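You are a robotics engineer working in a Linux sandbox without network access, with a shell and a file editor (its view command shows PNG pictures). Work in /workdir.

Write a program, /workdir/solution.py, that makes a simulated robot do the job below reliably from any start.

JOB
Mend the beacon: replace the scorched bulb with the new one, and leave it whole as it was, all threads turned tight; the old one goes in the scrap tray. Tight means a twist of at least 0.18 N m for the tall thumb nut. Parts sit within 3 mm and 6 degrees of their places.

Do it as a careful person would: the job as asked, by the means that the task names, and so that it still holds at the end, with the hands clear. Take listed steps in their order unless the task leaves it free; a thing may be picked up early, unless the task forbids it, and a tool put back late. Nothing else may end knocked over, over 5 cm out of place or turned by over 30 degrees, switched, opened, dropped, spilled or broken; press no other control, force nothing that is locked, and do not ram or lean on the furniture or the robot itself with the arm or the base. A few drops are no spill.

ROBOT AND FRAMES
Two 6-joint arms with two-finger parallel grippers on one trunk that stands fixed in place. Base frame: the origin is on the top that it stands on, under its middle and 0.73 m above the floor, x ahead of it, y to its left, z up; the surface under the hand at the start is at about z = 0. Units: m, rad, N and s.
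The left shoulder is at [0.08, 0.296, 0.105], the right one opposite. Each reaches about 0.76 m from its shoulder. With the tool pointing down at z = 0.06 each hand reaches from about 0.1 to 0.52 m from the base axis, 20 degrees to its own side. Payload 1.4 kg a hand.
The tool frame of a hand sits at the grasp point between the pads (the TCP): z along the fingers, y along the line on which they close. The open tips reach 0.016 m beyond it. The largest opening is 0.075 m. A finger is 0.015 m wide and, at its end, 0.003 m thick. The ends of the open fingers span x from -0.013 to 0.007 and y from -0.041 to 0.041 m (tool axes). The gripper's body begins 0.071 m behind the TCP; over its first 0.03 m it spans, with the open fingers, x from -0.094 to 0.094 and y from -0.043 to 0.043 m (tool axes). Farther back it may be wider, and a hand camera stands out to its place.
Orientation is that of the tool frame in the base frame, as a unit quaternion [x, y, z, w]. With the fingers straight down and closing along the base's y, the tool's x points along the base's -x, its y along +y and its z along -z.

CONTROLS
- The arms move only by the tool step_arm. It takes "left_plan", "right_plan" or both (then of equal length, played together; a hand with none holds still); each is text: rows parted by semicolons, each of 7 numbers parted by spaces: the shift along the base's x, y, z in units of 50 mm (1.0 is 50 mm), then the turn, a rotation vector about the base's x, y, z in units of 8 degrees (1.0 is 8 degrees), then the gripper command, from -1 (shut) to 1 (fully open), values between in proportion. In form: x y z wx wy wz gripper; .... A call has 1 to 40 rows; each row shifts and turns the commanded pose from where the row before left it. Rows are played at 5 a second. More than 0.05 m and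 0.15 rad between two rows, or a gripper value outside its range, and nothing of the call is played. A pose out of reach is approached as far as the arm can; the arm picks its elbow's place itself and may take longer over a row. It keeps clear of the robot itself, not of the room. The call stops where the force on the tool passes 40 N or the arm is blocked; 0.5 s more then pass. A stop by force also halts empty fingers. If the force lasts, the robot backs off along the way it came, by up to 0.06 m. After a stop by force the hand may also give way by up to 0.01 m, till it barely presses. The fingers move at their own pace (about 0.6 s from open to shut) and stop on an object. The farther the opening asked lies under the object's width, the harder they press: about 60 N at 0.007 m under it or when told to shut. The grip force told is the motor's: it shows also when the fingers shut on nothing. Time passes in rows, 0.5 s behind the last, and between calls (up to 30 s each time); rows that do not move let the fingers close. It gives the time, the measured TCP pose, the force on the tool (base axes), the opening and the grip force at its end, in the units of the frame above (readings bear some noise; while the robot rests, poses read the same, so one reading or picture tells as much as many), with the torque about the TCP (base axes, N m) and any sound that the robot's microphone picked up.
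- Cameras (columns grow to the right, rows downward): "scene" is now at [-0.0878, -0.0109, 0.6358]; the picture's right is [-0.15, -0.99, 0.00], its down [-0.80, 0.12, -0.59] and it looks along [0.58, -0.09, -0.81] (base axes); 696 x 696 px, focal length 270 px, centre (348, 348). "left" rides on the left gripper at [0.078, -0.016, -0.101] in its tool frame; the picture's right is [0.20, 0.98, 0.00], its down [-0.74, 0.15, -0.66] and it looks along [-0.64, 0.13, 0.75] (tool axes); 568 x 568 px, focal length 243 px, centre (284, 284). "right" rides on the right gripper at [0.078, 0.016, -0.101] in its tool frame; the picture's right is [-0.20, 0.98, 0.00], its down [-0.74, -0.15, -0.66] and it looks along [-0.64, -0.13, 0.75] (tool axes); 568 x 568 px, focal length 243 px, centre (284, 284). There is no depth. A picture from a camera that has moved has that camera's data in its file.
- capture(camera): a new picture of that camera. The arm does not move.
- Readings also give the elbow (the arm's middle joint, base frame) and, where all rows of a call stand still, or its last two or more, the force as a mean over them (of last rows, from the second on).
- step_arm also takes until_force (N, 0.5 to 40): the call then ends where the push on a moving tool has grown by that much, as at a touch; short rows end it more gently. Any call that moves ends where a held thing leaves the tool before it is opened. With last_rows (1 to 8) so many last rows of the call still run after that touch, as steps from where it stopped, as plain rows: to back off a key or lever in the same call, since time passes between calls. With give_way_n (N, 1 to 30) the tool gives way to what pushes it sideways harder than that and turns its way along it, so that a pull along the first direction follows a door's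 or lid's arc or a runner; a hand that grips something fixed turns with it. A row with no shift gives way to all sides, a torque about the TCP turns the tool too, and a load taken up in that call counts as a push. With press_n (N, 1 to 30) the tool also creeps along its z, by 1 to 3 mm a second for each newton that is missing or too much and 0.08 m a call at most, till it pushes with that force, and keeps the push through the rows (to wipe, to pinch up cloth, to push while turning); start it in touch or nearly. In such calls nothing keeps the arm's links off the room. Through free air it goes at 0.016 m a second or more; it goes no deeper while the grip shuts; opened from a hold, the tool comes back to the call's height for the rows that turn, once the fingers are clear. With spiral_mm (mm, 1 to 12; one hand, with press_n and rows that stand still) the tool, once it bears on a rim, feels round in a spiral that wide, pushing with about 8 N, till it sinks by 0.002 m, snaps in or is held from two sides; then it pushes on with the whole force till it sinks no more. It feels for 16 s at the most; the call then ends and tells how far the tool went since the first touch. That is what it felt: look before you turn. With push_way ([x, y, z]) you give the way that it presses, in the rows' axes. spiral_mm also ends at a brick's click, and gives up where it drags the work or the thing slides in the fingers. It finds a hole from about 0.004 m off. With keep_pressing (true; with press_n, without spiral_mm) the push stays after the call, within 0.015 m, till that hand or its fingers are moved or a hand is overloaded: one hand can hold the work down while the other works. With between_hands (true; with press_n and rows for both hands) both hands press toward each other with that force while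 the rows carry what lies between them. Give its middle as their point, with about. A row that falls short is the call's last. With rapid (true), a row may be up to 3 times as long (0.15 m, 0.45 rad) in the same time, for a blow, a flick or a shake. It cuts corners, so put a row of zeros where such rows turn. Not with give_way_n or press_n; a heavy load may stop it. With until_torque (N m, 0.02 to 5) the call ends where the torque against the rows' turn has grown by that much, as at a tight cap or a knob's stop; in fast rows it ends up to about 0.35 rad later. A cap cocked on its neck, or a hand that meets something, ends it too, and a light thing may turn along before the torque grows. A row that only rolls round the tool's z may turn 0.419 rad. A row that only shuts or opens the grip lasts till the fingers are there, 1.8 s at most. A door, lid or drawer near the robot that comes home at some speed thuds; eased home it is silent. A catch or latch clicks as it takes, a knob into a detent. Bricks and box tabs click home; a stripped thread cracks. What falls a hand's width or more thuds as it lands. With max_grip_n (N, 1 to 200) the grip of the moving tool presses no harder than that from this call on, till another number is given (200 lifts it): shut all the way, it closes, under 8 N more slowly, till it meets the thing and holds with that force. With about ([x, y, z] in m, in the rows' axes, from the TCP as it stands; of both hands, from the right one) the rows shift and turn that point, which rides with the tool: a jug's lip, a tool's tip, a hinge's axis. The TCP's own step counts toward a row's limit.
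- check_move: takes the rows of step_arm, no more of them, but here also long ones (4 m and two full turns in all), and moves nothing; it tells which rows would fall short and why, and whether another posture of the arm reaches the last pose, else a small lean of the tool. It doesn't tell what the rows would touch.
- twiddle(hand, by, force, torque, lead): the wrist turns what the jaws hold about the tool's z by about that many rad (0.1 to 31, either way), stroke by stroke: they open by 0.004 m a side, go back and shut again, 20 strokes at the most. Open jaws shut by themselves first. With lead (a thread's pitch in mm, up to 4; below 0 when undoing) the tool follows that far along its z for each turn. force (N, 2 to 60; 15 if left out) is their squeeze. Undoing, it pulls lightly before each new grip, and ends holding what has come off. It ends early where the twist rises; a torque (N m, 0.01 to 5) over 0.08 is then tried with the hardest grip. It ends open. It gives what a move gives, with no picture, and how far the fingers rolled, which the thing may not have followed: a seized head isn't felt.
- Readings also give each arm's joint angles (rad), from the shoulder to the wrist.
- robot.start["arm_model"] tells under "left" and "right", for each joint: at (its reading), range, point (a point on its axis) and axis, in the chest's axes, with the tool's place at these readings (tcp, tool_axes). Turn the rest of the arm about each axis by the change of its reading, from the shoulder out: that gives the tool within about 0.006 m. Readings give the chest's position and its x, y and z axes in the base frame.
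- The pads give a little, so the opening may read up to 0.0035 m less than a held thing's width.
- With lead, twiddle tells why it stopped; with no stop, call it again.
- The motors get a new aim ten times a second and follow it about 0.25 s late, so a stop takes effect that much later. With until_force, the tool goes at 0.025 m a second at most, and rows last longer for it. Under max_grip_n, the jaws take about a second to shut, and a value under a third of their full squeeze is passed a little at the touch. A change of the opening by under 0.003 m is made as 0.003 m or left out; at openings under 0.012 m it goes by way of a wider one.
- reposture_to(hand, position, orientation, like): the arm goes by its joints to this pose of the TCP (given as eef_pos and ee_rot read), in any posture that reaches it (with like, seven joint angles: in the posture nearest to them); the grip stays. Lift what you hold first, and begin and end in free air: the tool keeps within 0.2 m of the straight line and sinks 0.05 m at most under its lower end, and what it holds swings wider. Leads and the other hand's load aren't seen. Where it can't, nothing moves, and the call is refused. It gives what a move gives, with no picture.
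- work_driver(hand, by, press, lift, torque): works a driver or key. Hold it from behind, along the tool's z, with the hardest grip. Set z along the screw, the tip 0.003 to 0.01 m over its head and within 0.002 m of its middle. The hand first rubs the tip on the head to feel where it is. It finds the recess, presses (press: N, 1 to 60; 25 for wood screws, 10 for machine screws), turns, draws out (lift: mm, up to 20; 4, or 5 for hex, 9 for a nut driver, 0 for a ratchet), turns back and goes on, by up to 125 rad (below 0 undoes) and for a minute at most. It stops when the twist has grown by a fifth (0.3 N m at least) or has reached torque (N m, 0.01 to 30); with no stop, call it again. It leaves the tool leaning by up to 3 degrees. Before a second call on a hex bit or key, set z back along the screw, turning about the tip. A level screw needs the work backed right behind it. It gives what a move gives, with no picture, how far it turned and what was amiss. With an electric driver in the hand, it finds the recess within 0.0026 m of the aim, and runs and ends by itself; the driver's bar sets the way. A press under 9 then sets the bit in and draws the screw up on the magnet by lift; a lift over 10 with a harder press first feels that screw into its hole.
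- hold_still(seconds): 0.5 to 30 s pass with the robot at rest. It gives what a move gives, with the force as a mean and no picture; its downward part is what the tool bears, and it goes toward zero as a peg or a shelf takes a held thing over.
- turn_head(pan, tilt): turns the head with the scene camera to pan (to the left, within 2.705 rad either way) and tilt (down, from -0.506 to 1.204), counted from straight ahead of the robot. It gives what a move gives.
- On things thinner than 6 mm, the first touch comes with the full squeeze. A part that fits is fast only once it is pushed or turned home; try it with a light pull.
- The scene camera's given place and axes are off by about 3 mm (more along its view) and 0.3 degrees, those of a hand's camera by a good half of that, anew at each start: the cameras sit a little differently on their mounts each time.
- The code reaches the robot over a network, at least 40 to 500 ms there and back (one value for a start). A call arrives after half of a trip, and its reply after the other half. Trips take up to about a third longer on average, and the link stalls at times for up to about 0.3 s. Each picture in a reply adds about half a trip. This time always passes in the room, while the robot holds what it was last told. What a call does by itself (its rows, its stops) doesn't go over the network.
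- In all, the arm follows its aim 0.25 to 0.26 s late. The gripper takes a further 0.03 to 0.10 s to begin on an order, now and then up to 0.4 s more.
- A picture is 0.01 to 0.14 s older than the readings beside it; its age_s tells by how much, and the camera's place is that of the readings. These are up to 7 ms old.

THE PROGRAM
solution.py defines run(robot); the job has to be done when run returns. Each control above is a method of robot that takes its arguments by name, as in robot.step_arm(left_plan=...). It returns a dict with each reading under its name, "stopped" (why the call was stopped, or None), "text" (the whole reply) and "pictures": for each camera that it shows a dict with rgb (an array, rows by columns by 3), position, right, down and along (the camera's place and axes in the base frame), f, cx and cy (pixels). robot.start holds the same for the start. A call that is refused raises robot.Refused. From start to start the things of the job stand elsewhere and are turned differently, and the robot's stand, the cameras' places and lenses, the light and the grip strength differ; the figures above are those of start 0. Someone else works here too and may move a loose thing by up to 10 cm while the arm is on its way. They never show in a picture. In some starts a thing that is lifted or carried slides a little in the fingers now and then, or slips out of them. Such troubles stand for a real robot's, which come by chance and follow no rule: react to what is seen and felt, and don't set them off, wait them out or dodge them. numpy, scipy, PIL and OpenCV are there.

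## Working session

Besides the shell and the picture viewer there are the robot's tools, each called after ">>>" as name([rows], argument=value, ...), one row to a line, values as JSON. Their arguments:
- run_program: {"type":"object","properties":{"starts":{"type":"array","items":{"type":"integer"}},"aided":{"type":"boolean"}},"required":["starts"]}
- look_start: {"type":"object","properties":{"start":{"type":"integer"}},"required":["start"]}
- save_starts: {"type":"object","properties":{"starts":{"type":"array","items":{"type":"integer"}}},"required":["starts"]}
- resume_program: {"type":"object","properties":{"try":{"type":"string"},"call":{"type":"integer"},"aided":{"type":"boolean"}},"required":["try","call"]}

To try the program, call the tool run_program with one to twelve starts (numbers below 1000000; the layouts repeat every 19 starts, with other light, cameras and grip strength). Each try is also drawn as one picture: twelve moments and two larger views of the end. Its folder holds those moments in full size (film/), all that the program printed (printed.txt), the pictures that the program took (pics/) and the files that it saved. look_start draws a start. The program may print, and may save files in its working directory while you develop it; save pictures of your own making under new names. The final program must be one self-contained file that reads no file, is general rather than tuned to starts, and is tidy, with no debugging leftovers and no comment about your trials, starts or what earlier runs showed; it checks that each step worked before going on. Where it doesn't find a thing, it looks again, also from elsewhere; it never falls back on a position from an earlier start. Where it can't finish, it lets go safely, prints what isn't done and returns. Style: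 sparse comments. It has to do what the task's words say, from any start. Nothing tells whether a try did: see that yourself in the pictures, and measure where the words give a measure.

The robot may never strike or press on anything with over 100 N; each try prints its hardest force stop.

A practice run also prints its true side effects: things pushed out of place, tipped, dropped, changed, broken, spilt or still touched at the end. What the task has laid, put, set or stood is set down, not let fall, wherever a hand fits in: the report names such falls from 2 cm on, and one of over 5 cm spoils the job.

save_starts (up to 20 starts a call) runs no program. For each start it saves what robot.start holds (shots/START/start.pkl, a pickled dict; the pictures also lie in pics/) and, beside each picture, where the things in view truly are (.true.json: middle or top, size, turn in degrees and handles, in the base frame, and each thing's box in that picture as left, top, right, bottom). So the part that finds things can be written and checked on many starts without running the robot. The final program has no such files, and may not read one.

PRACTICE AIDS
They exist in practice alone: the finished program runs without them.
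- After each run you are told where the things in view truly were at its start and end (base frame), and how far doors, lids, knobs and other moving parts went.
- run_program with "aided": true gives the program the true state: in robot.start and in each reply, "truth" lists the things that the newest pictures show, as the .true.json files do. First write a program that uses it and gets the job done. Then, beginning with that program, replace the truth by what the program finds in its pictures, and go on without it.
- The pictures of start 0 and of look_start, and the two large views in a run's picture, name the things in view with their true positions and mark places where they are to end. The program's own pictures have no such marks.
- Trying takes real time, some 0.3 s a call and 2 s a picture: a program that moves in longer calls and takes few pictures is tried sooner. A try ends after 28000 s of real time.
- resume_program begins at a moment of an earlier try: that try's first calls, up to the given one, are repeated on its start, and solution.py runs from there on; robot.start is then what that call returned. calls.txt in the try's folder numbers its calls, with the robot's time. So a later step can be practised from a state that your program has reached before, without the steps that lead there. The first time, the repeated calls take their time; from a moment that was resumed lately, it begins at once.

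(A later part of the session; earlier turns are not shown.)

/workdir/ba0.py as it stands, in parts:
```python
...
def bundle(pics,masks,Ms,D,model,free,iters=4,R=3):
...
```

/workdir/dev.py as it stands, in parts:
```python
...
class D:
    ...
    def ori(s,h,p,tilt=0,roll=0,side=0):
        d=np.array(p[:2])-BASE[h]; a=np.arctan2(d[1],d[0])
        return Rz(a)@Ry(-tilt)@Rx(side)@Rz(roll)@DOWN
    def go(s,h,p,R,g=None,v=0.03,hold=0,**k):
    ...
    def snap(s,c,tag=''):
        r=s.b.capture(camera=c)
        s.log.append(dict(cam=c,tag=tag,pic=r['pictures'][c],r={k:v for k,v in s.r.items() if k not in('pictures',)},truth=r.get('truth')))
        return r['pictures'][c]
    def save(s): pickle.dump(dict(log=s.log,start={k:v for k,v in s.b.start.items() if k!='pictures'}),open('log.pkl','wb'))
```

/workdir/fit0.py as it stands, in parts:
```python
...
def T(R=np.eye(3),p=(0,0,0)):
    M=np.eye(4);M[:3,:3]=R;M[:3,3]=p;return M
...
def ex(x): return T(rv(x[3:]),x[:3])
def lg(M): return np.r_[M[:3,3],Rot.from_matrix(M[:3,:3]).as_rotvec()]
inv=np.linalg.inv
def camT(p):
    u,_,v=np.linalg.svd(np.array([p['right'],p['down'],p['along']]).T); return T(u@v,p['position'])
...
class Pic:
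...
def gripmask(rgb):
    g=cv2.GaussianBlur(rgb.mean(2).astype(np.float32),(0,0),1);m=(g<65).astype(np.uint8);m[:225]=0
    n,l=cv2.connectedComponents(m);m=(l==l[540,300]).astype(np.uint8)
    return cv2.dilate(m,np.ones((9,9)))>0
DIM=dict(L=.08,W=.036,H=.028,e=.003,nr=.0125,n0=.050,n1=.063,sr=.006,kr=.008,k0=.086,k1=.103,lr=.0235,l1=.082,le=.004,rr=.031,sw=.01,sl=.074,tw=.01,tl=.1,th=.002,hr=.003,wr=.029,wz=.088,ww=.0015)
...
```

View /workdir/v/m.png

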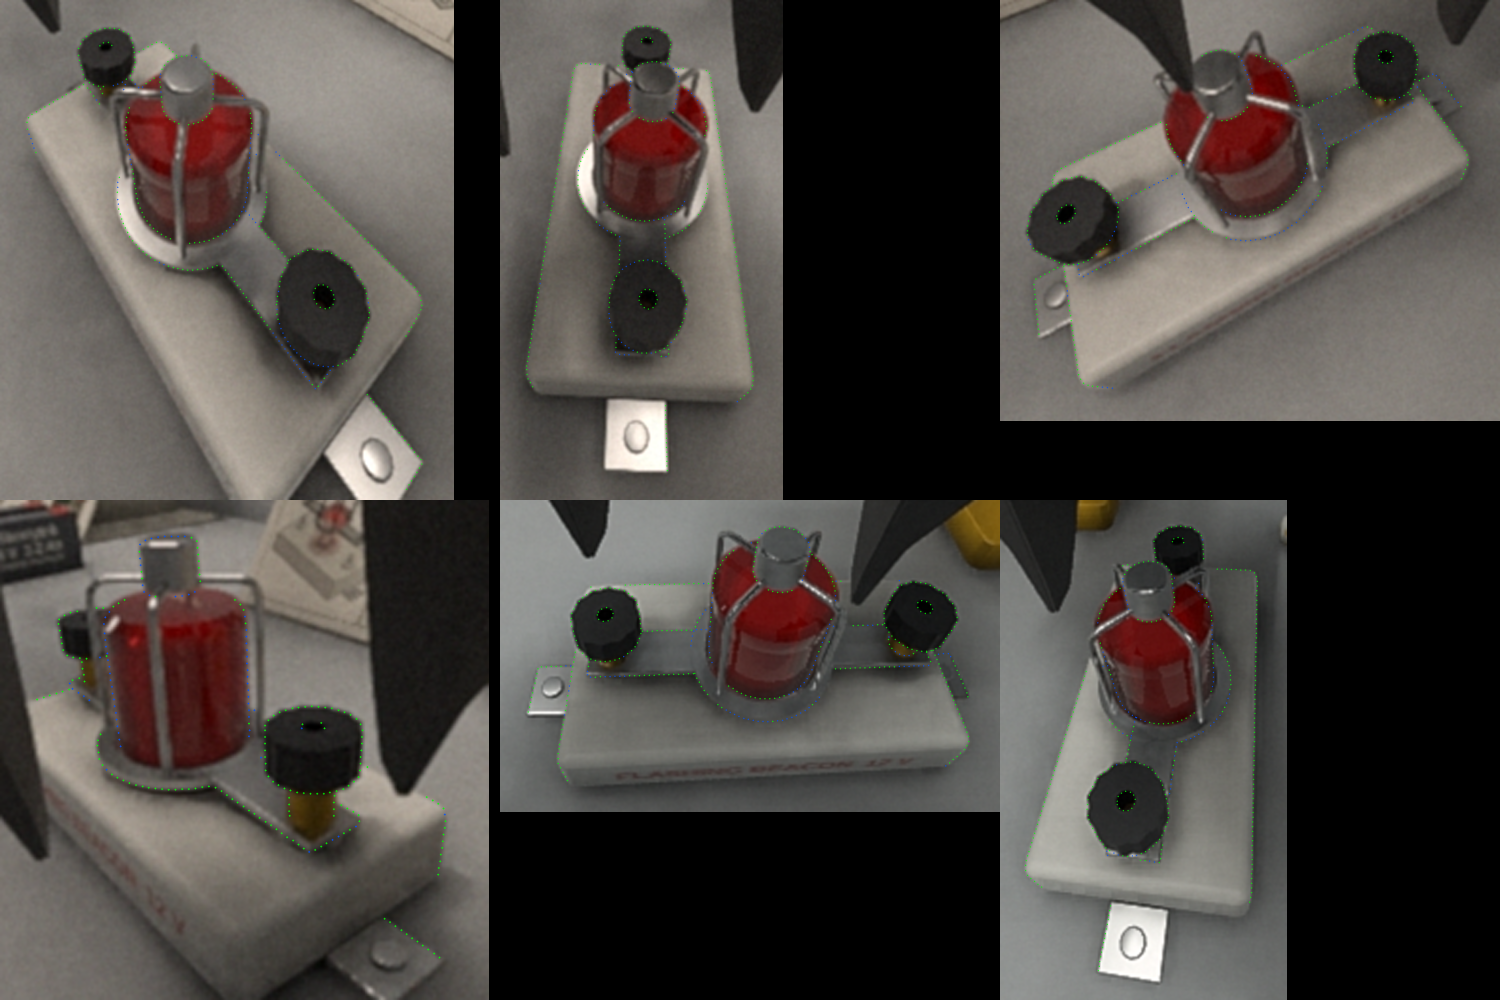

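```bash
cd /workdir; cat > cal0.py <<'EOF'
from ba0 import *
from scipy.optimize import least_squares
lgd=pickle.load(open('runs/003_start2/log.pkl','rb'));L=lgd['log'][:32];Ms=pickle.load(open('Ms.pkl','rb'))
B=T(rv([0,0,-np.pi/2]),[.24,.01,0]);D=dict(DIM,L=.083,W=.043,e=.0045,nr=.0128,n0=.0507,sr=.0062,kr=.009,k0=.088,lr=.023,le=.005,sw=.01,tw=.012,tl=.104)
pics=[Pic(e['pic']) for e in L];masks=[gripmask(p.rgb) for p in pics]
outs=bundle(pics,masks,Ms,D,model,'L W e nr n0 sr kr k0 k1 lr l1 le rr sw sl tw tl th hr'.split(),3,2)
np.set_printoptions(precision=2,suppress=True,linewidth=150)
for h in('right','left'):
    K=Kin(lgd['start'],h);idx=[i for i in range(32) if L[i]['cam']==h]
    Q=[np.array(L[i]['r'][h+'_joint angles'])[[0,1,3,4,5,6]] for i in idx]
    Tt=[T(Rot.from_quat(L[i]['r'][h+'_ee_rot']).as_matrix(),L[i]['r'][h+'_eef_pos']) for i in idx]
    X=[inv(t)@pics[i].T for t,i in zip(Tt,idx)];print('X',np.mean([lg(x) for x in X],0)*1e3,np.std([lg(x) for x in X],0)*1e3)
    X=ex(np.mean([lg(x) for x in X],0))
    print('fk-vs-read',np.std([K.fk(q)[0]-t[:3,3] for q,t in zip(Q,Tt)],0)*1e3,np.mean([K.fk(q)[0]-t[:3,3] for q,t in zip(Q,Tt)],0)*1e3)
    Tr=[pics[i].T@inv(X) for i in idx];Tv=[B@inv(Ms[i])@inv(X) for i in idx];Js=[K.fk(q,True)[2] for q in Q]
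    for a,b,J,q in zip(Tr,Tv,Js,Q):
        e=np.r_[b[:3,3]-a[:3,3],lg(b@inv(a))[3:]];print(e[:3]*1e3,np.degrees(e[3:]),'dq',np.degrees(np.linalg.solve(J,e)),q)
    def res(x):
        o=[]
        for a,b,q in zip(Tr,Tv,Q):
            f=lambda q:T(*K.fk(q)[::-1])
            m=f(q+x[:6])@inv(f(q))@a@ex(x[6:12])
            o.append(np.r_[(b[:3,3]-m[:3,3])*1e3,np.degrees(lg(b@inv(m))[3:])*2])
        return np.r_[np.ravel(o),x[:6]/0.1,x[6:9]/0.004,x[9:12]/0.01]
    s=least_squares(res,np.zeros(12));print(np.degrees(s.x[:6]),s.x[6:9]*1e3,np.degrees(s.x[9:]));r=s.fun[:-12].reshape(-1,6)/[1,1,1,2,2,2];print(r.std(0));print(r)
EOF
python cal0.py
```

```text
{'L': 82.93, 'W': 42.89, 'e': 4.66, 'nr': 12.82, 'n0': 50.65, 'sr': 6.23, 'kr': 9.04, 'k0': 88.07, 'k1': 102.84, 'lr': 23.04, 'l1': 82.64, 'le': 5.72, 'rr': 31.03, 'sw': 9.88, 'sl': 73.98, 'tw': 11.84, 'tl': 104.25, 'th': 1.9, 'hr': 3.01} 0.7335205143472832
{'L': 82.91, 'W': 42.85, 'e': 4.77, 'nr': 12.84, 'n0': 50.63, 'sr': 6.25, 'kr': 9.07, 'k0': 88.13, 'k1': 102.76, 'lr': 23.07, 'l1': 82.95, 'le': 6.09, 'rr': 31.05, 'sw': 9.82, 'sl': 73.95, 'tw': 11.76, 'tl': 104.39, 'th': 1.83, 'hr': 3.01} 0.7570396109677984
{'L': 82.91, 'W': 42.84, 'e': 4.86, 'nr': 12.84, 'n0': 50.62, 'sr': 6.26, 'kr': 9.09, 'k0': 88.17, 'k1': 102.72, 'lr': 23.09, 'l1': 83.21, 'le': 6.44, 'rr': 31.06, 'sw': 9.78, 'sl': 73.92, 'tw': 11.71, 'tl': 104.44, 'th': 1.8, 'hr': 3.01} 0.7595459943165028
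X [  76.66   16.01 -101.22 -515.52 -631.5  1688.62] [0.37 0.53 0.21 1.54 1.69 1.57]
fk-vs-read [0.19 0.17 0.26] [-0.01 -0.04  0.04]
[ 1.13 -5.11 -3.  ] [-2.28 -0.14  3.8 ] dq [-0.02  0.89 -0.62  1.62  0.1  -4.02] [1.05 0.22 1.44 1.19 1.58 0.02]
[-0.47 -4.63 -3.17] [-2.26 -0.29  4.11] dq [ 0.26  0.74 -0.41  1.48  0.14 -4.08] [ 1.05  0.23  1.54  1.07  1.57 -0.  ]
[-0.21 -4.71 -5.43] [-2.67 -0.86  4.09] dq [ 0.18  0.77 -0.24  1.34  0.   -4.44] [1.04 0.19 1.63 0.83 1.57 0.  ]
[-0.05 -4.4  -0.99] [-1.89  0.46  4.05] dq [ 0.22  0.92 -0.79  1.75  0.15 -3.86] [ 1.04  0.25  1.51  1.28  1.57 -0.01]
[ 1.75 -4.01 -1.63] [-1.68  0.05  3.84] dq [-0.    0.39  0.03  1.09  0.3  -3.89] [ 1.12  0.26  1.5   1.28  1.58 -0.61]
[ 1.66 -2.59 -2.48] [-1.76 -0.07  3.88] dq [-0.09  0.42  0.14  1.    0.38 -4.02] [ 1.18  0.17  1.63  1.25  1.58 -1.26]
[ 0.17 -4.32 -1.52] [-1.81  0.49  4.15] dq [ 0.18  0.86 -0.63  1.54  0.08 -4.  ] [ 1.05  0.3   1.44  1.3   1.58 -0.01]
[-0.91 -4.1  -1.45] [-1.91  0.98  4.21] dq [ 0.11  1.61 -1.65  2.21 -0.12 -4.11] [0.96 0.26 1.51 1.27 1.56 0.62]
[-2.9  -4.31 -2.14] [-1.2   0.82  4.32] dq [-0.06  0.94 -0.68  1.26 -0.34 -4.36] [0.91 0.16 1.63 1.25 1.56 1.26]
[ 1.35 -5.31 -1.4 ] [-1.72  0.58  3.88] dq [-0.15  0.86 -0.67  1.62 -0.04 -4.05] [1.03 0.29 1.45 1.3  1.56 0.02]
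[ 2.07 -5.24 -2.44] [-1.01 -0.71  3.67] dq [ 0.01  0.63 -0.47  1.48  0.58 -3.96] [ 1.03  0.27  1.5   1.23  1.28 -0.14]
[ 0.5  -5.07 -2.11] [-2.92  1.07  3.72] dq [-0.08  0.96 -0.56  1.52 -0.18 -4.  ] [1.07 0.26 1.51 1.19 1.87 0.12]
[ 0.29 -5.2  -2.11] [-2.09  0.17  4.03] dq [ 0.1   0.78 -0.52  1.58  0.12 -4.03] [1.05 0.25 1.52 1.18 1.58 0.01]
[-0.64 -5.19  0.1 ] [-2.26  0.25  3.86] dq [ 0.27  0.89 -0.97  2.17  0.19 -3.7 ] [ 1.04  0.01  1.78  1.15  1.57 -0.  ]
[-1.45 -7.13 -1.04] [-2.63 -0.29  3.75] dq [ 0.2   0.43 -0.55  2.26  0.1  -3.89] [ 1.04 -0.19  2.19  0.76  1.57  0.  ]
[-0.46 -6.53 -0.93] [-2.73 -0.48  3.6 ] dq [ 0.21  0.67 -0.76  2.22  0.32 -3.82] [ 1.04 -0.23  2.03  0.94  1.57  0.  ]
[-0.21  1.05 -0.05  0.72 -0.03 -4.22] [ 1.18  1.63 -3.77] [ 0.13  0.2  -0.07]
[0.61 0.59 0.53 0.16 0.17 0.2 ]
[[ 0.73 -0.1  -0.15  0.04  0.01 -0.09]
 [-0.68  0.75 -0.13  0.09 -0.07  0.24]
 [-0.24  1.25 -0.78  0.02 -0.03  0.53]
 [-0.48  0.33  0.31  0.01 -0.07 -0.01]
 [ 0.15 -0.19 -0.16  0.22 -0.24 -0.21]
 [-0.18 -0.21 -0.89  0.   -0.24 -0.18]
 [-0.34  0.37 -0.07  0.13 -0.07  0.09]
 [ 0.22  0.74  0.13 -0.15  0.16  0.14]
 [-0.51 -0.44 -0.35  0.39 -0.16  0.23]
 [ 0.92 -0.51  0.09  0.14  0.04 -0.18]
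 [ 0.48 -0.04 -0.04 -0.09 -0.46 -0.22]
 [ 1.34 -0.44 -0.39  0.2   0.17 -0.07]
 [ 0.07 -0.06 -0.03  0.06 -0.05  0.04]
 [-0.79 -0.23  1.11 -0.17  0.06 -0.13]
 [-0.77 -0.88  0.76 -0.15  0.2   0.  ]
 [-0.15 -0.99  0.89 -0.23  0.04 -0.13]]
X [  78.36  -15.7  -100.66 -600.32 -487.2  1302.77] [0.47 0.4  0.16 0.75 0.8  0.96]
fk-vs-read [0.22 0.19 0.26] [0.09 0.11 0.26]
[-3.16 -0.36 -1.87] [ 1.02 -0.5   3.6 ] dq [1.06 0.2  0.12 0.27 2.27 4.18] [1.02 0.16 1.5  1.19 1.57 0.01]
[-2.77  0.15 -1.87] [ 0.91 -0.5   3.53] dq [0.94 0.13 0.22 0.18 2.2  3.99] [ 1.02  0.16  1.62  1.06  1.57 -0.01]
[-3.62 -0.31 -2.89] [0.59 0.12 3.17] dq [1.03 0.14 0.33 0.08 2.19 3.58] [ 1.01  0.13  1.71  0.81  1.57 -0.  ]
[-2.7   0.04 -1.15] [ 1.27 -1.21  3.36] dq [1.02 0.08 0.2  0.16 2.16 4.17] [ 1.01  0.18  1.59  1.26  1.57 -0.  ]
[-1.57 -2.23 -1.84] [ 1.29 -0.76  3.25] dq [ 0.97  0.39 -0.17  0.33  1.8   4.06] [0.93 0.19 1.59 1.26 1.56 0.61]
[ 0.63 -1.99 -1.83] [ 0.97 -0.56  3.01] dq [ 0.73  0.24 -0.04  0.12  1.39  3.63] [0.87 0.11 1.7  1.24 1.55 1.25]
[-2.   -0.01 -1.32] [ 1.37 -1.14  3.5 ] dq [0.86 0.24 0.04 0.24 2.12 4.17] [1.01 0.22 1.54 1.28 1.56 0.01]
[-2.17  1.98 -0.84] [ 1.2  -1.34  3.59] dq [0.85 0.2  0.15 0.15 2.16 4.25] [ 1.1   0.2   1.58  1.26  1.58 -0.61]
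[-0.52  3.75 -0.52] [ 0.98 -1.36  3.47] dq [0.73 0.11 0.26 0.02 2.04 4.03] [ 1.15  0.1   1.7   1.24  1.58 -1.26]
[-3.62 -0.46 -1.26] [ 1.25 -1.31  3.12] dq [1.2  0.06 0.26 0.11 2.19 4.13] [ 1.02  0.23  1.54  1.28  1.58 -0.01]
[-2.16 -0.23 -1.16] [ 0.11 -1.45  3.32] dq [0.78 0.14 0.25 0.23 1.89 4.07] [1.03 0.21 1.58 1.2  1.89 0.15]
[-3.34  0.27 -2.27] [ 2.17 -0.7   3.26] dq [ 1.14 -0.05  0.36 -0.15  2.45  4.26] [ 1.    0.21  1.58  1.19  1.26 -0.13]
[-2.73  0.36 -1.75] [ 1.18 -0.91  3.46] dq [0.98 0.06 0.31 0.1  2.24 4.07] [ 1.01  0.18  1.6   1.16  1.56 -0.02]
[-1.71 -1.13 -1.42] [ 1.88 -0.73  4.28] dq [ 1.29  1.12 -0.75  0.83  2.68  5.14] [ 1.01 -0.06  1.85  1.15  1.57 -0.  ]
[-2.54  1.35 -0.04] [1.35 0.42 4.16] dq [ 1.07  0.74 -0.81  1.47  2.36  4.69] [ 1.02 -0.27  2.23  0.78  1.58  0.01]
[-3.88  1.24  0.25] [ 0.93 -0.05  3.86] dq [ 1.5   0.04 -0.25  0.99  2.58  4.72] [ 1.02 -0.29  2.08  0.95  1.58  0.01]
[0.73 0.47 0.01 0.08 1.81 3.9 ] [ 1.2  -0.59 -1.3 ] [-0.27  0.16 -0.03]
[0.56 0.57 0.54 0.29 0.18 0.3 ]
[[-0.16 -0.02 -0.13 -0.   -0.11 -0.03]
 [ 0.43  0.28 -0.07 -0.07 -0.14 -0.11]
 [ 0.08 -0.   -0.42  0.04 -0.26 -0.55]
 [-0.1   0.09 -0.   -0.16 -0.15 -0.04]
 [-0.1  -0.35 -0.05 -0.27 -0.01 -0.12]
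 [-0.22  0.35  0.34 -0.58 -0.06 -0.33]
 [ 0.69  0.13 -0.09 -0.12 -0.08  0.12]
 [ 0.18 -0.11 -0.31  0.02  0.03  0.21]
 [-0.14 -0.   -0.53  0.08  0.09  0.11]
 [-0.89 -0.38 -0.08 -0.14 -0.18 -0.26]
 [ 0.52  1.06 -0.08 -0.19  0.09  0.02]
 [-0.38 -0.69 -0.41 -0.15 -0.42 -0.02]
 [ 0.18  0.4  -0.28 -0.09 -0.19 -0.07]
 [ 0.5  -1.44 -0.45  0.64  0.02  0.76]
 [-0.06  0.6   1.16  0.58  0.45  0.47]
 [-1.68  0.68  1.46  0.17 -0.05  0.16]]
```

```bash
cd /workdir; cat > tips.py <<'EOF'
from fit0 import *
np.set_printoptions(precision=2,suppress=True,linewidth=150)
for h in('right','left'):
  for s in range(19):
    st=pickle.load(open(f'shots/{s}/start.pkl','rb'));p=st['pictures'][h]
    m=st['arm_model'][h];Tt=T(Rot.from_quat(st[h+'_ee_rot']).as_matrix(),st[h+'_eef_pos'])
    X=inv(Tt)@camT(p)
    g=cv2.GaussianBlur(p['rgb'].mean(2).astype(np.float32),(0,0),.7);o=[]
    for u0,v0 in ([(216,259),(350,235)] if h=='right' else [(216,235),(349,259)]):
        w=g[v0-10:v0+14,u0-10:u0+10];th=(np.percentile(w,10)+np.percentile(w,70))/2
        w=cv2.resize(w,None,fx=4,fy=4);n,l=cv2.connectedComponents((w<th).astype(np.uint8));k=np.bincount(l[-1][l[-1]>0]).argmax();ys,xs=np.where(l==k);y=ys.min();o+=[u0-10+xs[ys<y+5].mean()/4,v0-10+y/4]
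    print(h,s,X[:3,3]*1e3,np.degrees(lg(X)[3:]),np.array(o),p['f'],p['cx'])
EOF
python tips.py
```

```text
right 0 [  76.95   16.31 -101.71] [-29.51 -36.18  96.97] [214.67 258.   349.64 234.25] 242.6 284.0
right 1 [  77.21   17.2  -101.51] [-29.54 -36.36  96.65] [217.72 258.5  353.83 234.75] 242.6 284.0
right 2 [  76.89   16.7  -101.42] [-29.56 -36.22  96.63] [215.03 259.25 358.47 225.  ] 242.6 284.0
right 3 [  78.36   15.8  -101.58] [-29.5  -36.13  96.91] [218.21 259.   352.52 235.25] 242.6 284.0
right 4 [  77.92   15.2  -101.6 ] [-29.44 -36.28  96.76] [216.76 257.75 354.86 233.  ] 242.6 284.0
right 5 [  76.92   15.53 -101.69] [-29.39 -36.15  96.89] [218.49 259.5  342.8  225.  ] 242.6 284.0
right 6 [  77.4    15.06 -101.31] [-29.51 -36.37  96.87] [216.4  259.5  354.35 234.5 ] 242.6 284.0
right 7 [  77.33   15.61 -101.16] [-29.43 -36.32  96.74] [217.38 258.25 353.35 234.  ] 242.6 284.0
right 8 [  77.01   15.21 -101.52] [-29.53 -36.31  96.87] [218.5  257.   353.31 232.  ] 242.6 284.0
right 9 [  76.89   16.56 -101.62] [-29.41 -36.18  96.78] [217.06 256.   353.37 231.  ] 242.6 284.0
right 10 [  78.25   14.75 -101.29] [-29.5  -36.26  96.83] [215.05 259.5  351.21 235.5 ] 242.6 284.0
right 11 [  76.49   16.16 -101.58] [-29.36 -36.4   96.83] [217.42 259.   352.01 235.  ] 242.6 284.0
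right 12 [  77.7    17.46 -101.2 ] [-29.53 -36.2   96.86] [211.69 258.25 359.44 225.  ] 242.6 284.0
right 13 [  76.63   16.31 -101.53] [-29.33 -36.08  96.79] [213.44 260.   354.96 235.25] 242.6 284.0
right 14 [  77.34   17.21 -101.37] [-29.44 -36.26  96.93] [213.49 255.25 355.32 225.  ] 242.6 284.0
right 15 [  77.4    17.26 -101.7 ] [-29.43 -36.29  96.81] [215.46 255.25 353.   225.  ] 242.6 284.0
right 16 [  78.17   17.41 -101.25] [-29.52 -36.42  96.74] [216.03 256.75 352.21 232.25] 242.6 284.0
right 17 [  77.     15.46 -101.52] [-29.48 -36.13  96.86] [217.99 257.25 353.91 233.  ] 242.6 284.0
right 18 [  77.95   16.87 -101.21] [-29.51 -36.24  96.75] [216.14 258.25 352.9  234.25] 242.6 284.0
left 0 [  77.83  -15.7  -100.88] [-34.36 -28.07  74.71] [213.4  235.75 349.96 259.5 ] 242.6 284.0
left 1 [  77.96  -15.5  -100.53] [-34.32 -28.05  74.53] [215.47 227.5  352.12 260.  ] 242.6 284.0
left 2 [  77.61  -15.61 -100.33] [-34.42 -27.96  74.66] [214.47 236.25 351.48 260.5 ] 242.6 284.0
left 3 [  78.51  -16.71 -100.79] [-34.32 -28.03  74.79] [212.38 235.75 347.08 259.25] 242.6 284.0
left 4 [  77.47  -16.61 -100.67] [-34.33 -27.87  74.7 ] [215.35 232.25 353.22 257.25] 242.6 284.0
left 5 [  76.82  -15.81 -100.84] [-34.33 -27.79  74.8 ] [212.07 232.75 358.2  253.75] 242.6 284.0
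left 6 [  76.88  -16.95 -100.5 ] [-34.36 -28.04  74.73] [215.66 234.   351.1  258.  ] 242.6 284.0
left 7 [  76.65  -16.21 -100.78] [-34.25 -27.86  74.65] [213.56 235.   358.12 249.  ] 242.6 284.0
left 8 [  76.62  -16.21 -100.87] [-34.31 -27.98  74.7 ] [211.26 235.75 348.69 260.  ] 242.6 284.0
left 9 [  77.21  -15.51 -100.87] [-34.27 -27.9   74.62] [208.28 235.   358.14 249.  ] 242.6 284.0
left 10 [  77.31  -16.91 -100.93] [-34.26 -27.97  74.76] [213.47 232.75 353.32 257.75] 242.6 284.0
left 11 [  77.06  -15.85 -100.67] [-34.29 -28.11  74.72] [213.69 233.75 357.35 249.  ] 242.6 284.0
left 12 [  78.02  -15.51 -100.77] [-34.45 -27.89  74.83] [215.41 233.   350.2  257.25] 242.6 284.0
left 13 [  77.19  -15.76 -100.49] [-34.38 -27.81  74.7 ] [208.61 235.5  349.45 260.25] 242.6 284.0
left 14 [  78.11  -15.3  -100.36] [-34.33 -27.96  74.83] [213.01 234.   349.61 258.25] 242.6 284.0
left 15 [  78.15  -15.35 -100.66] [-34.33 -28.02  74.69] [214.62 238.75 350.63 263.5 ] 242.6 284.0
left 16 [  78.34  -15.55 -100.96] [-34.34 -28.02  74.71] [216.15 233.75 356.48 258.75] 242.6 284.0
left 17 [  77.01  -15.9  -100.42] [-34.37 -27.87  74.82] [214.39 234.   350.69 258.25] 242.6 284.0
left 18 [  78.22  -15.41 -100.57] [-34.35 -27.92  74.66] [212.3  232.25 348.3  249.  ] 242.6 284.0
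```

```bash
cd /workdir; cat > solution.py <<'EOF'
import sys; sys.path.insert(0,'/workdir')
from dev import *
def run(robot):
    d=D(robot)
    for h,sg in (('right',-1),('left',1)):
        home=np.array([0.25,0.27*sg,0.15]); d.go(h,home,d.ori(h,home))
    for h,sg in (('right',-1),('left',1)):
        p=np.array([0.2,0.2*sg,0.1]); R=d.ori(h,p,0,-1.3*sg)
        d.go(h,p,R)
        for g in (1,0.4,-0.2,-0.7):
            d.go(h,p,R,g=g,hold=5); d.snap(h,'fing')
        d.go(h,p,R,g=1,hold=3)
        home=np.array([0.25,0.27*sg,0.15]); d.go(h,home,d.ori(h,home))
    d.save()
EOF
```

```text
(no output)
```

>>> run_program(starts=[5,11])

```text
start 5: the program ran to its end; ended at 41 s after 24 calls; force stops 0; side effects: none; picture: runs/004_start5/film.png
truly, at the start (base frame, m): red lens middle [0.34, 0.01, 0.055], turned -90.0 degrees; wire guard middle [0.34, 0.01, 0.067], turned -90.0 degrees; new bulb middle [0.169, 0.005, 0.01], turned 11.0 degrees; tall thumb nut middle [0.34, 0.074, 0.049], turned -90.0 degrees; tall thumb nut middle [0.34, -0.054, 0.049], turned -90.0 degrees; scrap tray inside top [0.45, -0.19, 0.004], turned -90.0 degrees; standby battery middle [0.44, 0.405, 0.029], turned -90.0 degrees; scrap tray middle [0.45, -0.19, 0.013], turned -90.0 degrees; red clamp bar middle [0.325, 0.425, 0.005], turned -90.0 degrees; standby battery middle [0.44, 0.465, 0.029], turned -90.0 degrees; clear fuse cover middle [0.235, 0.43, 0.015], turned -90.0 degrees; brass thumb nut middle [0.235, 0.53, 0.009], turned 90.0 degrees; leaflet middle [0.626, 0.041, 0.133], turned -91.0 degrees; brass thumb nut middle [0.235, 0.59, 0.009], turned 90.0 degrees
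truly, at the end (base frame, m): red lens middle [0.34, 0.01, 0.055], turned -90.0 degrees; wire guard middle [0.34, 0.01, 0.067], turned -90.0 degrees; new bulb middle [0.169, 0.005, 0.01], turned 11.0 degrees; tall thumb nut middle [0.34, 0.074, 0.049], turned -90.0 degrees; tall thumb nut middle [0.34, -0.054, 0.049], turned -90.0 degrees; scrap tray inside top [0.45, -0.19, 0.004], turned -90.0 degrees; clear fuse cover middle [0.235, 0.43, 0.015], turned -90.0 degrees; red clamp bar middle [0.325, 0.425, 0.005], turned -90.0 degrees; scrap tray middle [0.45, -0.19, 0.013], turned -90.0 degrees; standby battery middle [0.44, 0.405, 0.029], turned -90.0 degrees; brass thumb nut middle [0.235, 0.53, 0.009], turned 90.0 degrees; standby battery middle [0.44, 0.465, 0.029], turned -90.0 degrees; leaflet middle [0.626, 0.041, 0.133], turned -91.0 degrees
go right [ 0.25 -0.27  0.15] err [ 0.001  -0.0005 -0.0003] [ 0.02 -0.23  0.09] None 1.9 F [4.7, -1.5, 3.5] 0.0749 []
go left [0.25 0.27 0.15] err [0.0024 0.0009 0.0006] [-0.11  0.01  0.14] None 4.0 F [4.9, -1.8, 2.9] 0.0749 []
go right [ 0.2 -0.2  0.1] err [0.0008 0.0006 0.0009] [-0.22  0.29 -1.06] None 7.9 F [2.7, 1.6, 2.2] 0.0749 []
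go right [ 0.2 -0.2  0.1] err [ 0.0003  0.     -0.0005] [ 0.09 -0.07  0.5 ] None 9.9 F [1.9, 0.3, 1.0] 0.0749 []
go right [ 0.2 -0.2  0.1] err [ 0.     -0.0001 -0.0006] [ 0.12 -0.23  0.59] None 12.2 F [-0.4, 0.2, -0.3] 0.0529 []
go right [ 0.2 -0.2  0.1] err [-0.0011  0.     -0.0005] [ 0.03 -0.16  0.02] None 14.5 F [0.0, 0.0, -1.0] 0.0299 []
go right [ 0.2 -0.2  0.1] err [-0.0002 -0.0003 -0.0002] [ 0.03 -0.16  0.02] None 16.8 F [-1.6, -0.9, -0.6] 0.0112 []
go right [ 0.2 -0.2  0.1] err [-0.0002 -0.0002  0.0002] [ 0.07  0.09 -0.07] None 18.7 F [-0.5, -0.9, -1.5] 0.0749 []
go right [ 0.25 -0.27  0.15] err [ 0.0002  0.0006 -0.0006] [ 0.14 -0.33  0.55] None 22.5 F [-1.1, -0.5, -1.0] 0.0749 []
go left [0.2 0.2 0.1] err [-0.0008  0.0006  0.0011] [-0.07  0.09  0.33] None 26.2 F [-1.0, 1.8, -0.3] 0.0749 []
go left [0.2 0.2 0.1] err [-0.0003  0.0005  0.0005] [-0.25 -0.04  0.33] None 28.2 F [-0.2, 1.7, 0.7] 0.0749 []
go left [0.2 0.2 0.1] err [-0.0002 -0.0004 -0.0003] [ 0.35  0.1  -0.34] None 30.5 F [0.1, 0.3, -0.4] 0.0529 []
go left [0.2 0.2 0.1] err [ 0.0005 -0.0005  0.0001] [-0.03 -0.16 -0.18] None 32.7 F [0.4, -1.3, 0.7] 0.0299 []
go left [0.2 0.2 0.1] err [ 0.0003 -0.0004  0.0005] [-0.03 -0.16 -0.34] None 35.0 F [0.7, -0.6, 0.1] 0.0112 []
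go left [0.2 0.2 0.1] err [ 0.0007 -0.0001  0.    ] [-0.19 -0.13 -0.09] None 36.9 F [0.0, -0.7, 0.4] 0.0749 []
go left [0.25 0.27 0.15] err [-0.0005  0.0006 -0.0018] [-0.36 -0.2  -0.32] None 40.6 F [2.8, -1.8, 0.9] 0.0749 []

start 11: the program ran to its end; ended at 39 s after 24 calls; force stops 0; side effects: none; picture: runs/004_start11/film.png
truly, at the start (base frame, m): red lens middle [0.34, 0.01, 0.055], turned -90.0 degrees; wire guard middle [0.34, 0.01, 0.067], turned -90.0 degrees; new bulb middle [0.092, 0.041, 0.01], turned 46.0 degrees; tall thumb nut middle [0.34, 0.074, 0.049], turned -90.0 degrees; tall thumb nut middle [0.34, -0.054, 0.049], turned -90.0 degrees; scrap tray inside top [0.45, -0.19, 0.004], turned -90.0 degrees; standby battery middle [0.44, 0.405, 0.029], turned -90.0 degrees; scrap tray middle [0.45, -0.19, 0.013], turned -90.0 degrees; red clamp bar middle [0.325, 0.425, 0.005], turned -90.0 degrees; standby battery middle [0.44, 0.465, 0.029], turned -90.0 degrees; clear fuse cover middle [0.235, 0.43, 0.015], turned -90.0 degrees; brass thumb nut middle [0.235, 0.53, 0.009], turned 90.0 degrees; leaflet middle [0.614, 0.03, 0.133], turned -88.0 degrees; brass thumb nut middle [0.235, 0.59, 0.009], turned 90.0 degrees
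truly, at the end (base frame, m): red lens middle [0.34, 0.01, 0.055], turned -90.0 degrees; wire guard middle [0.34, 0.01, 0.067], turned -90.0 degrees; new bulb middle [0.092, 0.041, 0.01], turned 46.0 degrees; tall thumb nut middle [0.34, 0.074, 0.049], turned -90.0 degrees; tall thumb nut middle [0.34, -0.054, 0.049], turned -90.0 degrees; scrap tray inside top [0.45, -0.19, 0.004], turned -90.0 degrees; clear fuse cover middle [0.235, 0.43, 0.015], turned -90.0 degrees; red clamp bar middle [0.325, 0.425, 0.005], turned -90.0 degrees; scrap tray middle [0.45, -0.19, 0.013], turned -90.0 degrees; standby battery middle [0.44, 0.405, 0.029], turned -90.0 degrees; brass thumb nut middle [0.235, 0.53, 0.009], turned 90.0 degrees; standby battery middle [0.44, 0.465, 0.029], turned -90.0 degrees; leaflet middle [0.614, 0.03, 0.133], turned -88.0 degrees
go right [ 0.25 -0.27  0.15] err [ 0.0033 -0.0007 -0.0006] [ 0.04 -0.46  0.09] None 1.9 F [5.0, -1.1, 2.4] 0.075 []
go left [0.25 0.27 0.15] err [ 0.0022 -0.0008 -0.0008] [-0.23  0.02 -0.09] None 3.8 F [3.7, -0.6, 2.2] 0.075 []
go right [ 0.2 -0.2  0.1] err [-0.002   0.0005  0.0012] [-0.38 -0.15 -0.64] None 7.5 F [0.2, 0.6, 1.0] 0.075 []
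go right [ 0.2 -0.2  0.1] err [-0.0001  0.0002  0.0001] [-0.04 -0.25  0.5 ] None 9.4 F [-1.2, 0.5, 0.2] 0.075 []
go right [ 0.2 -0.2  0.1] err [-0.0001  0.     -0.0002] [-0.16 -0.03  0.18] None 11.6 F [-1.0, -0.2, -0.1] 0.0531 []
go right [ 0.2 -0.2  0.1] err [-0.0001  0.0001 -0.0001] [0.07 0.09 0.09] None 13.8 F [0.0, 1.1, 1.9] 0.03 []
go right [ 0.2 -0.2  0.1] err [-0.0004  0.0001 -0.0001] [ 0.09 -0.07 -0.23] None 15.9 F [0.2, -0.7, -1.0] 0.0111 []
go right [ 0.2 -0.2  0.1] err [-0.0001  0.     -0.0001] [ 0.03 -0.16 -0.07] None 17.7 F [-0.6, 0.3, -0.2] 0.0744 []
go right [ 0.25 -0.27  0.15] err [-0.0006 -0.0003 -0.0021] [ 0.03 -0.34  0.43] None 21.4 F [-5.6, 0.4, -4.9] 0.0744 []
go left [0.2 0.2 0.1] err [-0.0005  0.001   0.0007] [-0.41 -0.01  0.8 ] None 25.1 F [2.3, 0.2, 2.7] 0.075 []
go left [0.2 0.2 0.1] err [-0.0006  0.0001  0.001 ] [-0.19 -0.13 -0.34] None 26.9 F [-0.6, 1.0, 0.4] 0.075 []
go left [0.2 0.2 0.1] err [-0.0003 -0.0006  0.0001] [ 0.04 -0.25 -0.34] None 29.1 F [0.8, -0.6, 1.4] 0.0531 []
go left [0.2 0.2 0.1] err [-0.0001  0.0001 -0.0003] [ 0.16 -0.03 -0.09] None 31.3 F [-0.5, 0.2, -0.4] 0.03 []
go left [0.2 0.2 0.1] err [-0.0001  0.0001 -0.0013] [ 0.28  0.2  -0.18] None 33.4 F [1.7, -0.3, 0.6] 0.0111 []
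go left [0.2 0.2 0.1] err [ 0.0006  0.001  -0.0013] [0.22 0.29 0.39] None 35.2 F [-0.3, -0.4, -0.3] 0.0744 []
go left [0.25 0.27 0.15] err [-0.0003 -0.0007  0.    ] [ 0.33 -0.14 -0.9 ] None 38.9 F [-2.0, 0.2, -1.6] 0.0744 []
```

```bash
cd /workdir; python -c "
import pickle,cv2,numpy as np
L=pickle.load(open('runs/004_start5/log.pkl','rb'))['log']
ims=[]
for i in (0,4):
    a=L[i]['pic']['rgb'];a=(255*(a/255.)**0.6).astype(np.uint8)
    im=cv2.resize(a[220:440,90:490],None,fx=4,fy=4,interpolation=cv2.INTER_CUBIC)
    for u in range(100,490,20): cv2.putText(im,str(u),((u-90)*4,12),0,0.4,(255,255,0));cv2.line(im,((u-90)*4+2,0),((u-90)*4+2,20),(255,255,0))
    for v in range(240,440,20): cv2.putText(im,str(v),(0,(v-220)*4),0,0.4,(255,255,0));cv2.line(im,(0,(v-220)*4+2),(40,(v-220)*4+2),(255,255,0))
    ims.append(im)
cv2.imwrite('v/m.png',np.vstack(ims)[...,::-1])
"
```

```text
(no output)
```

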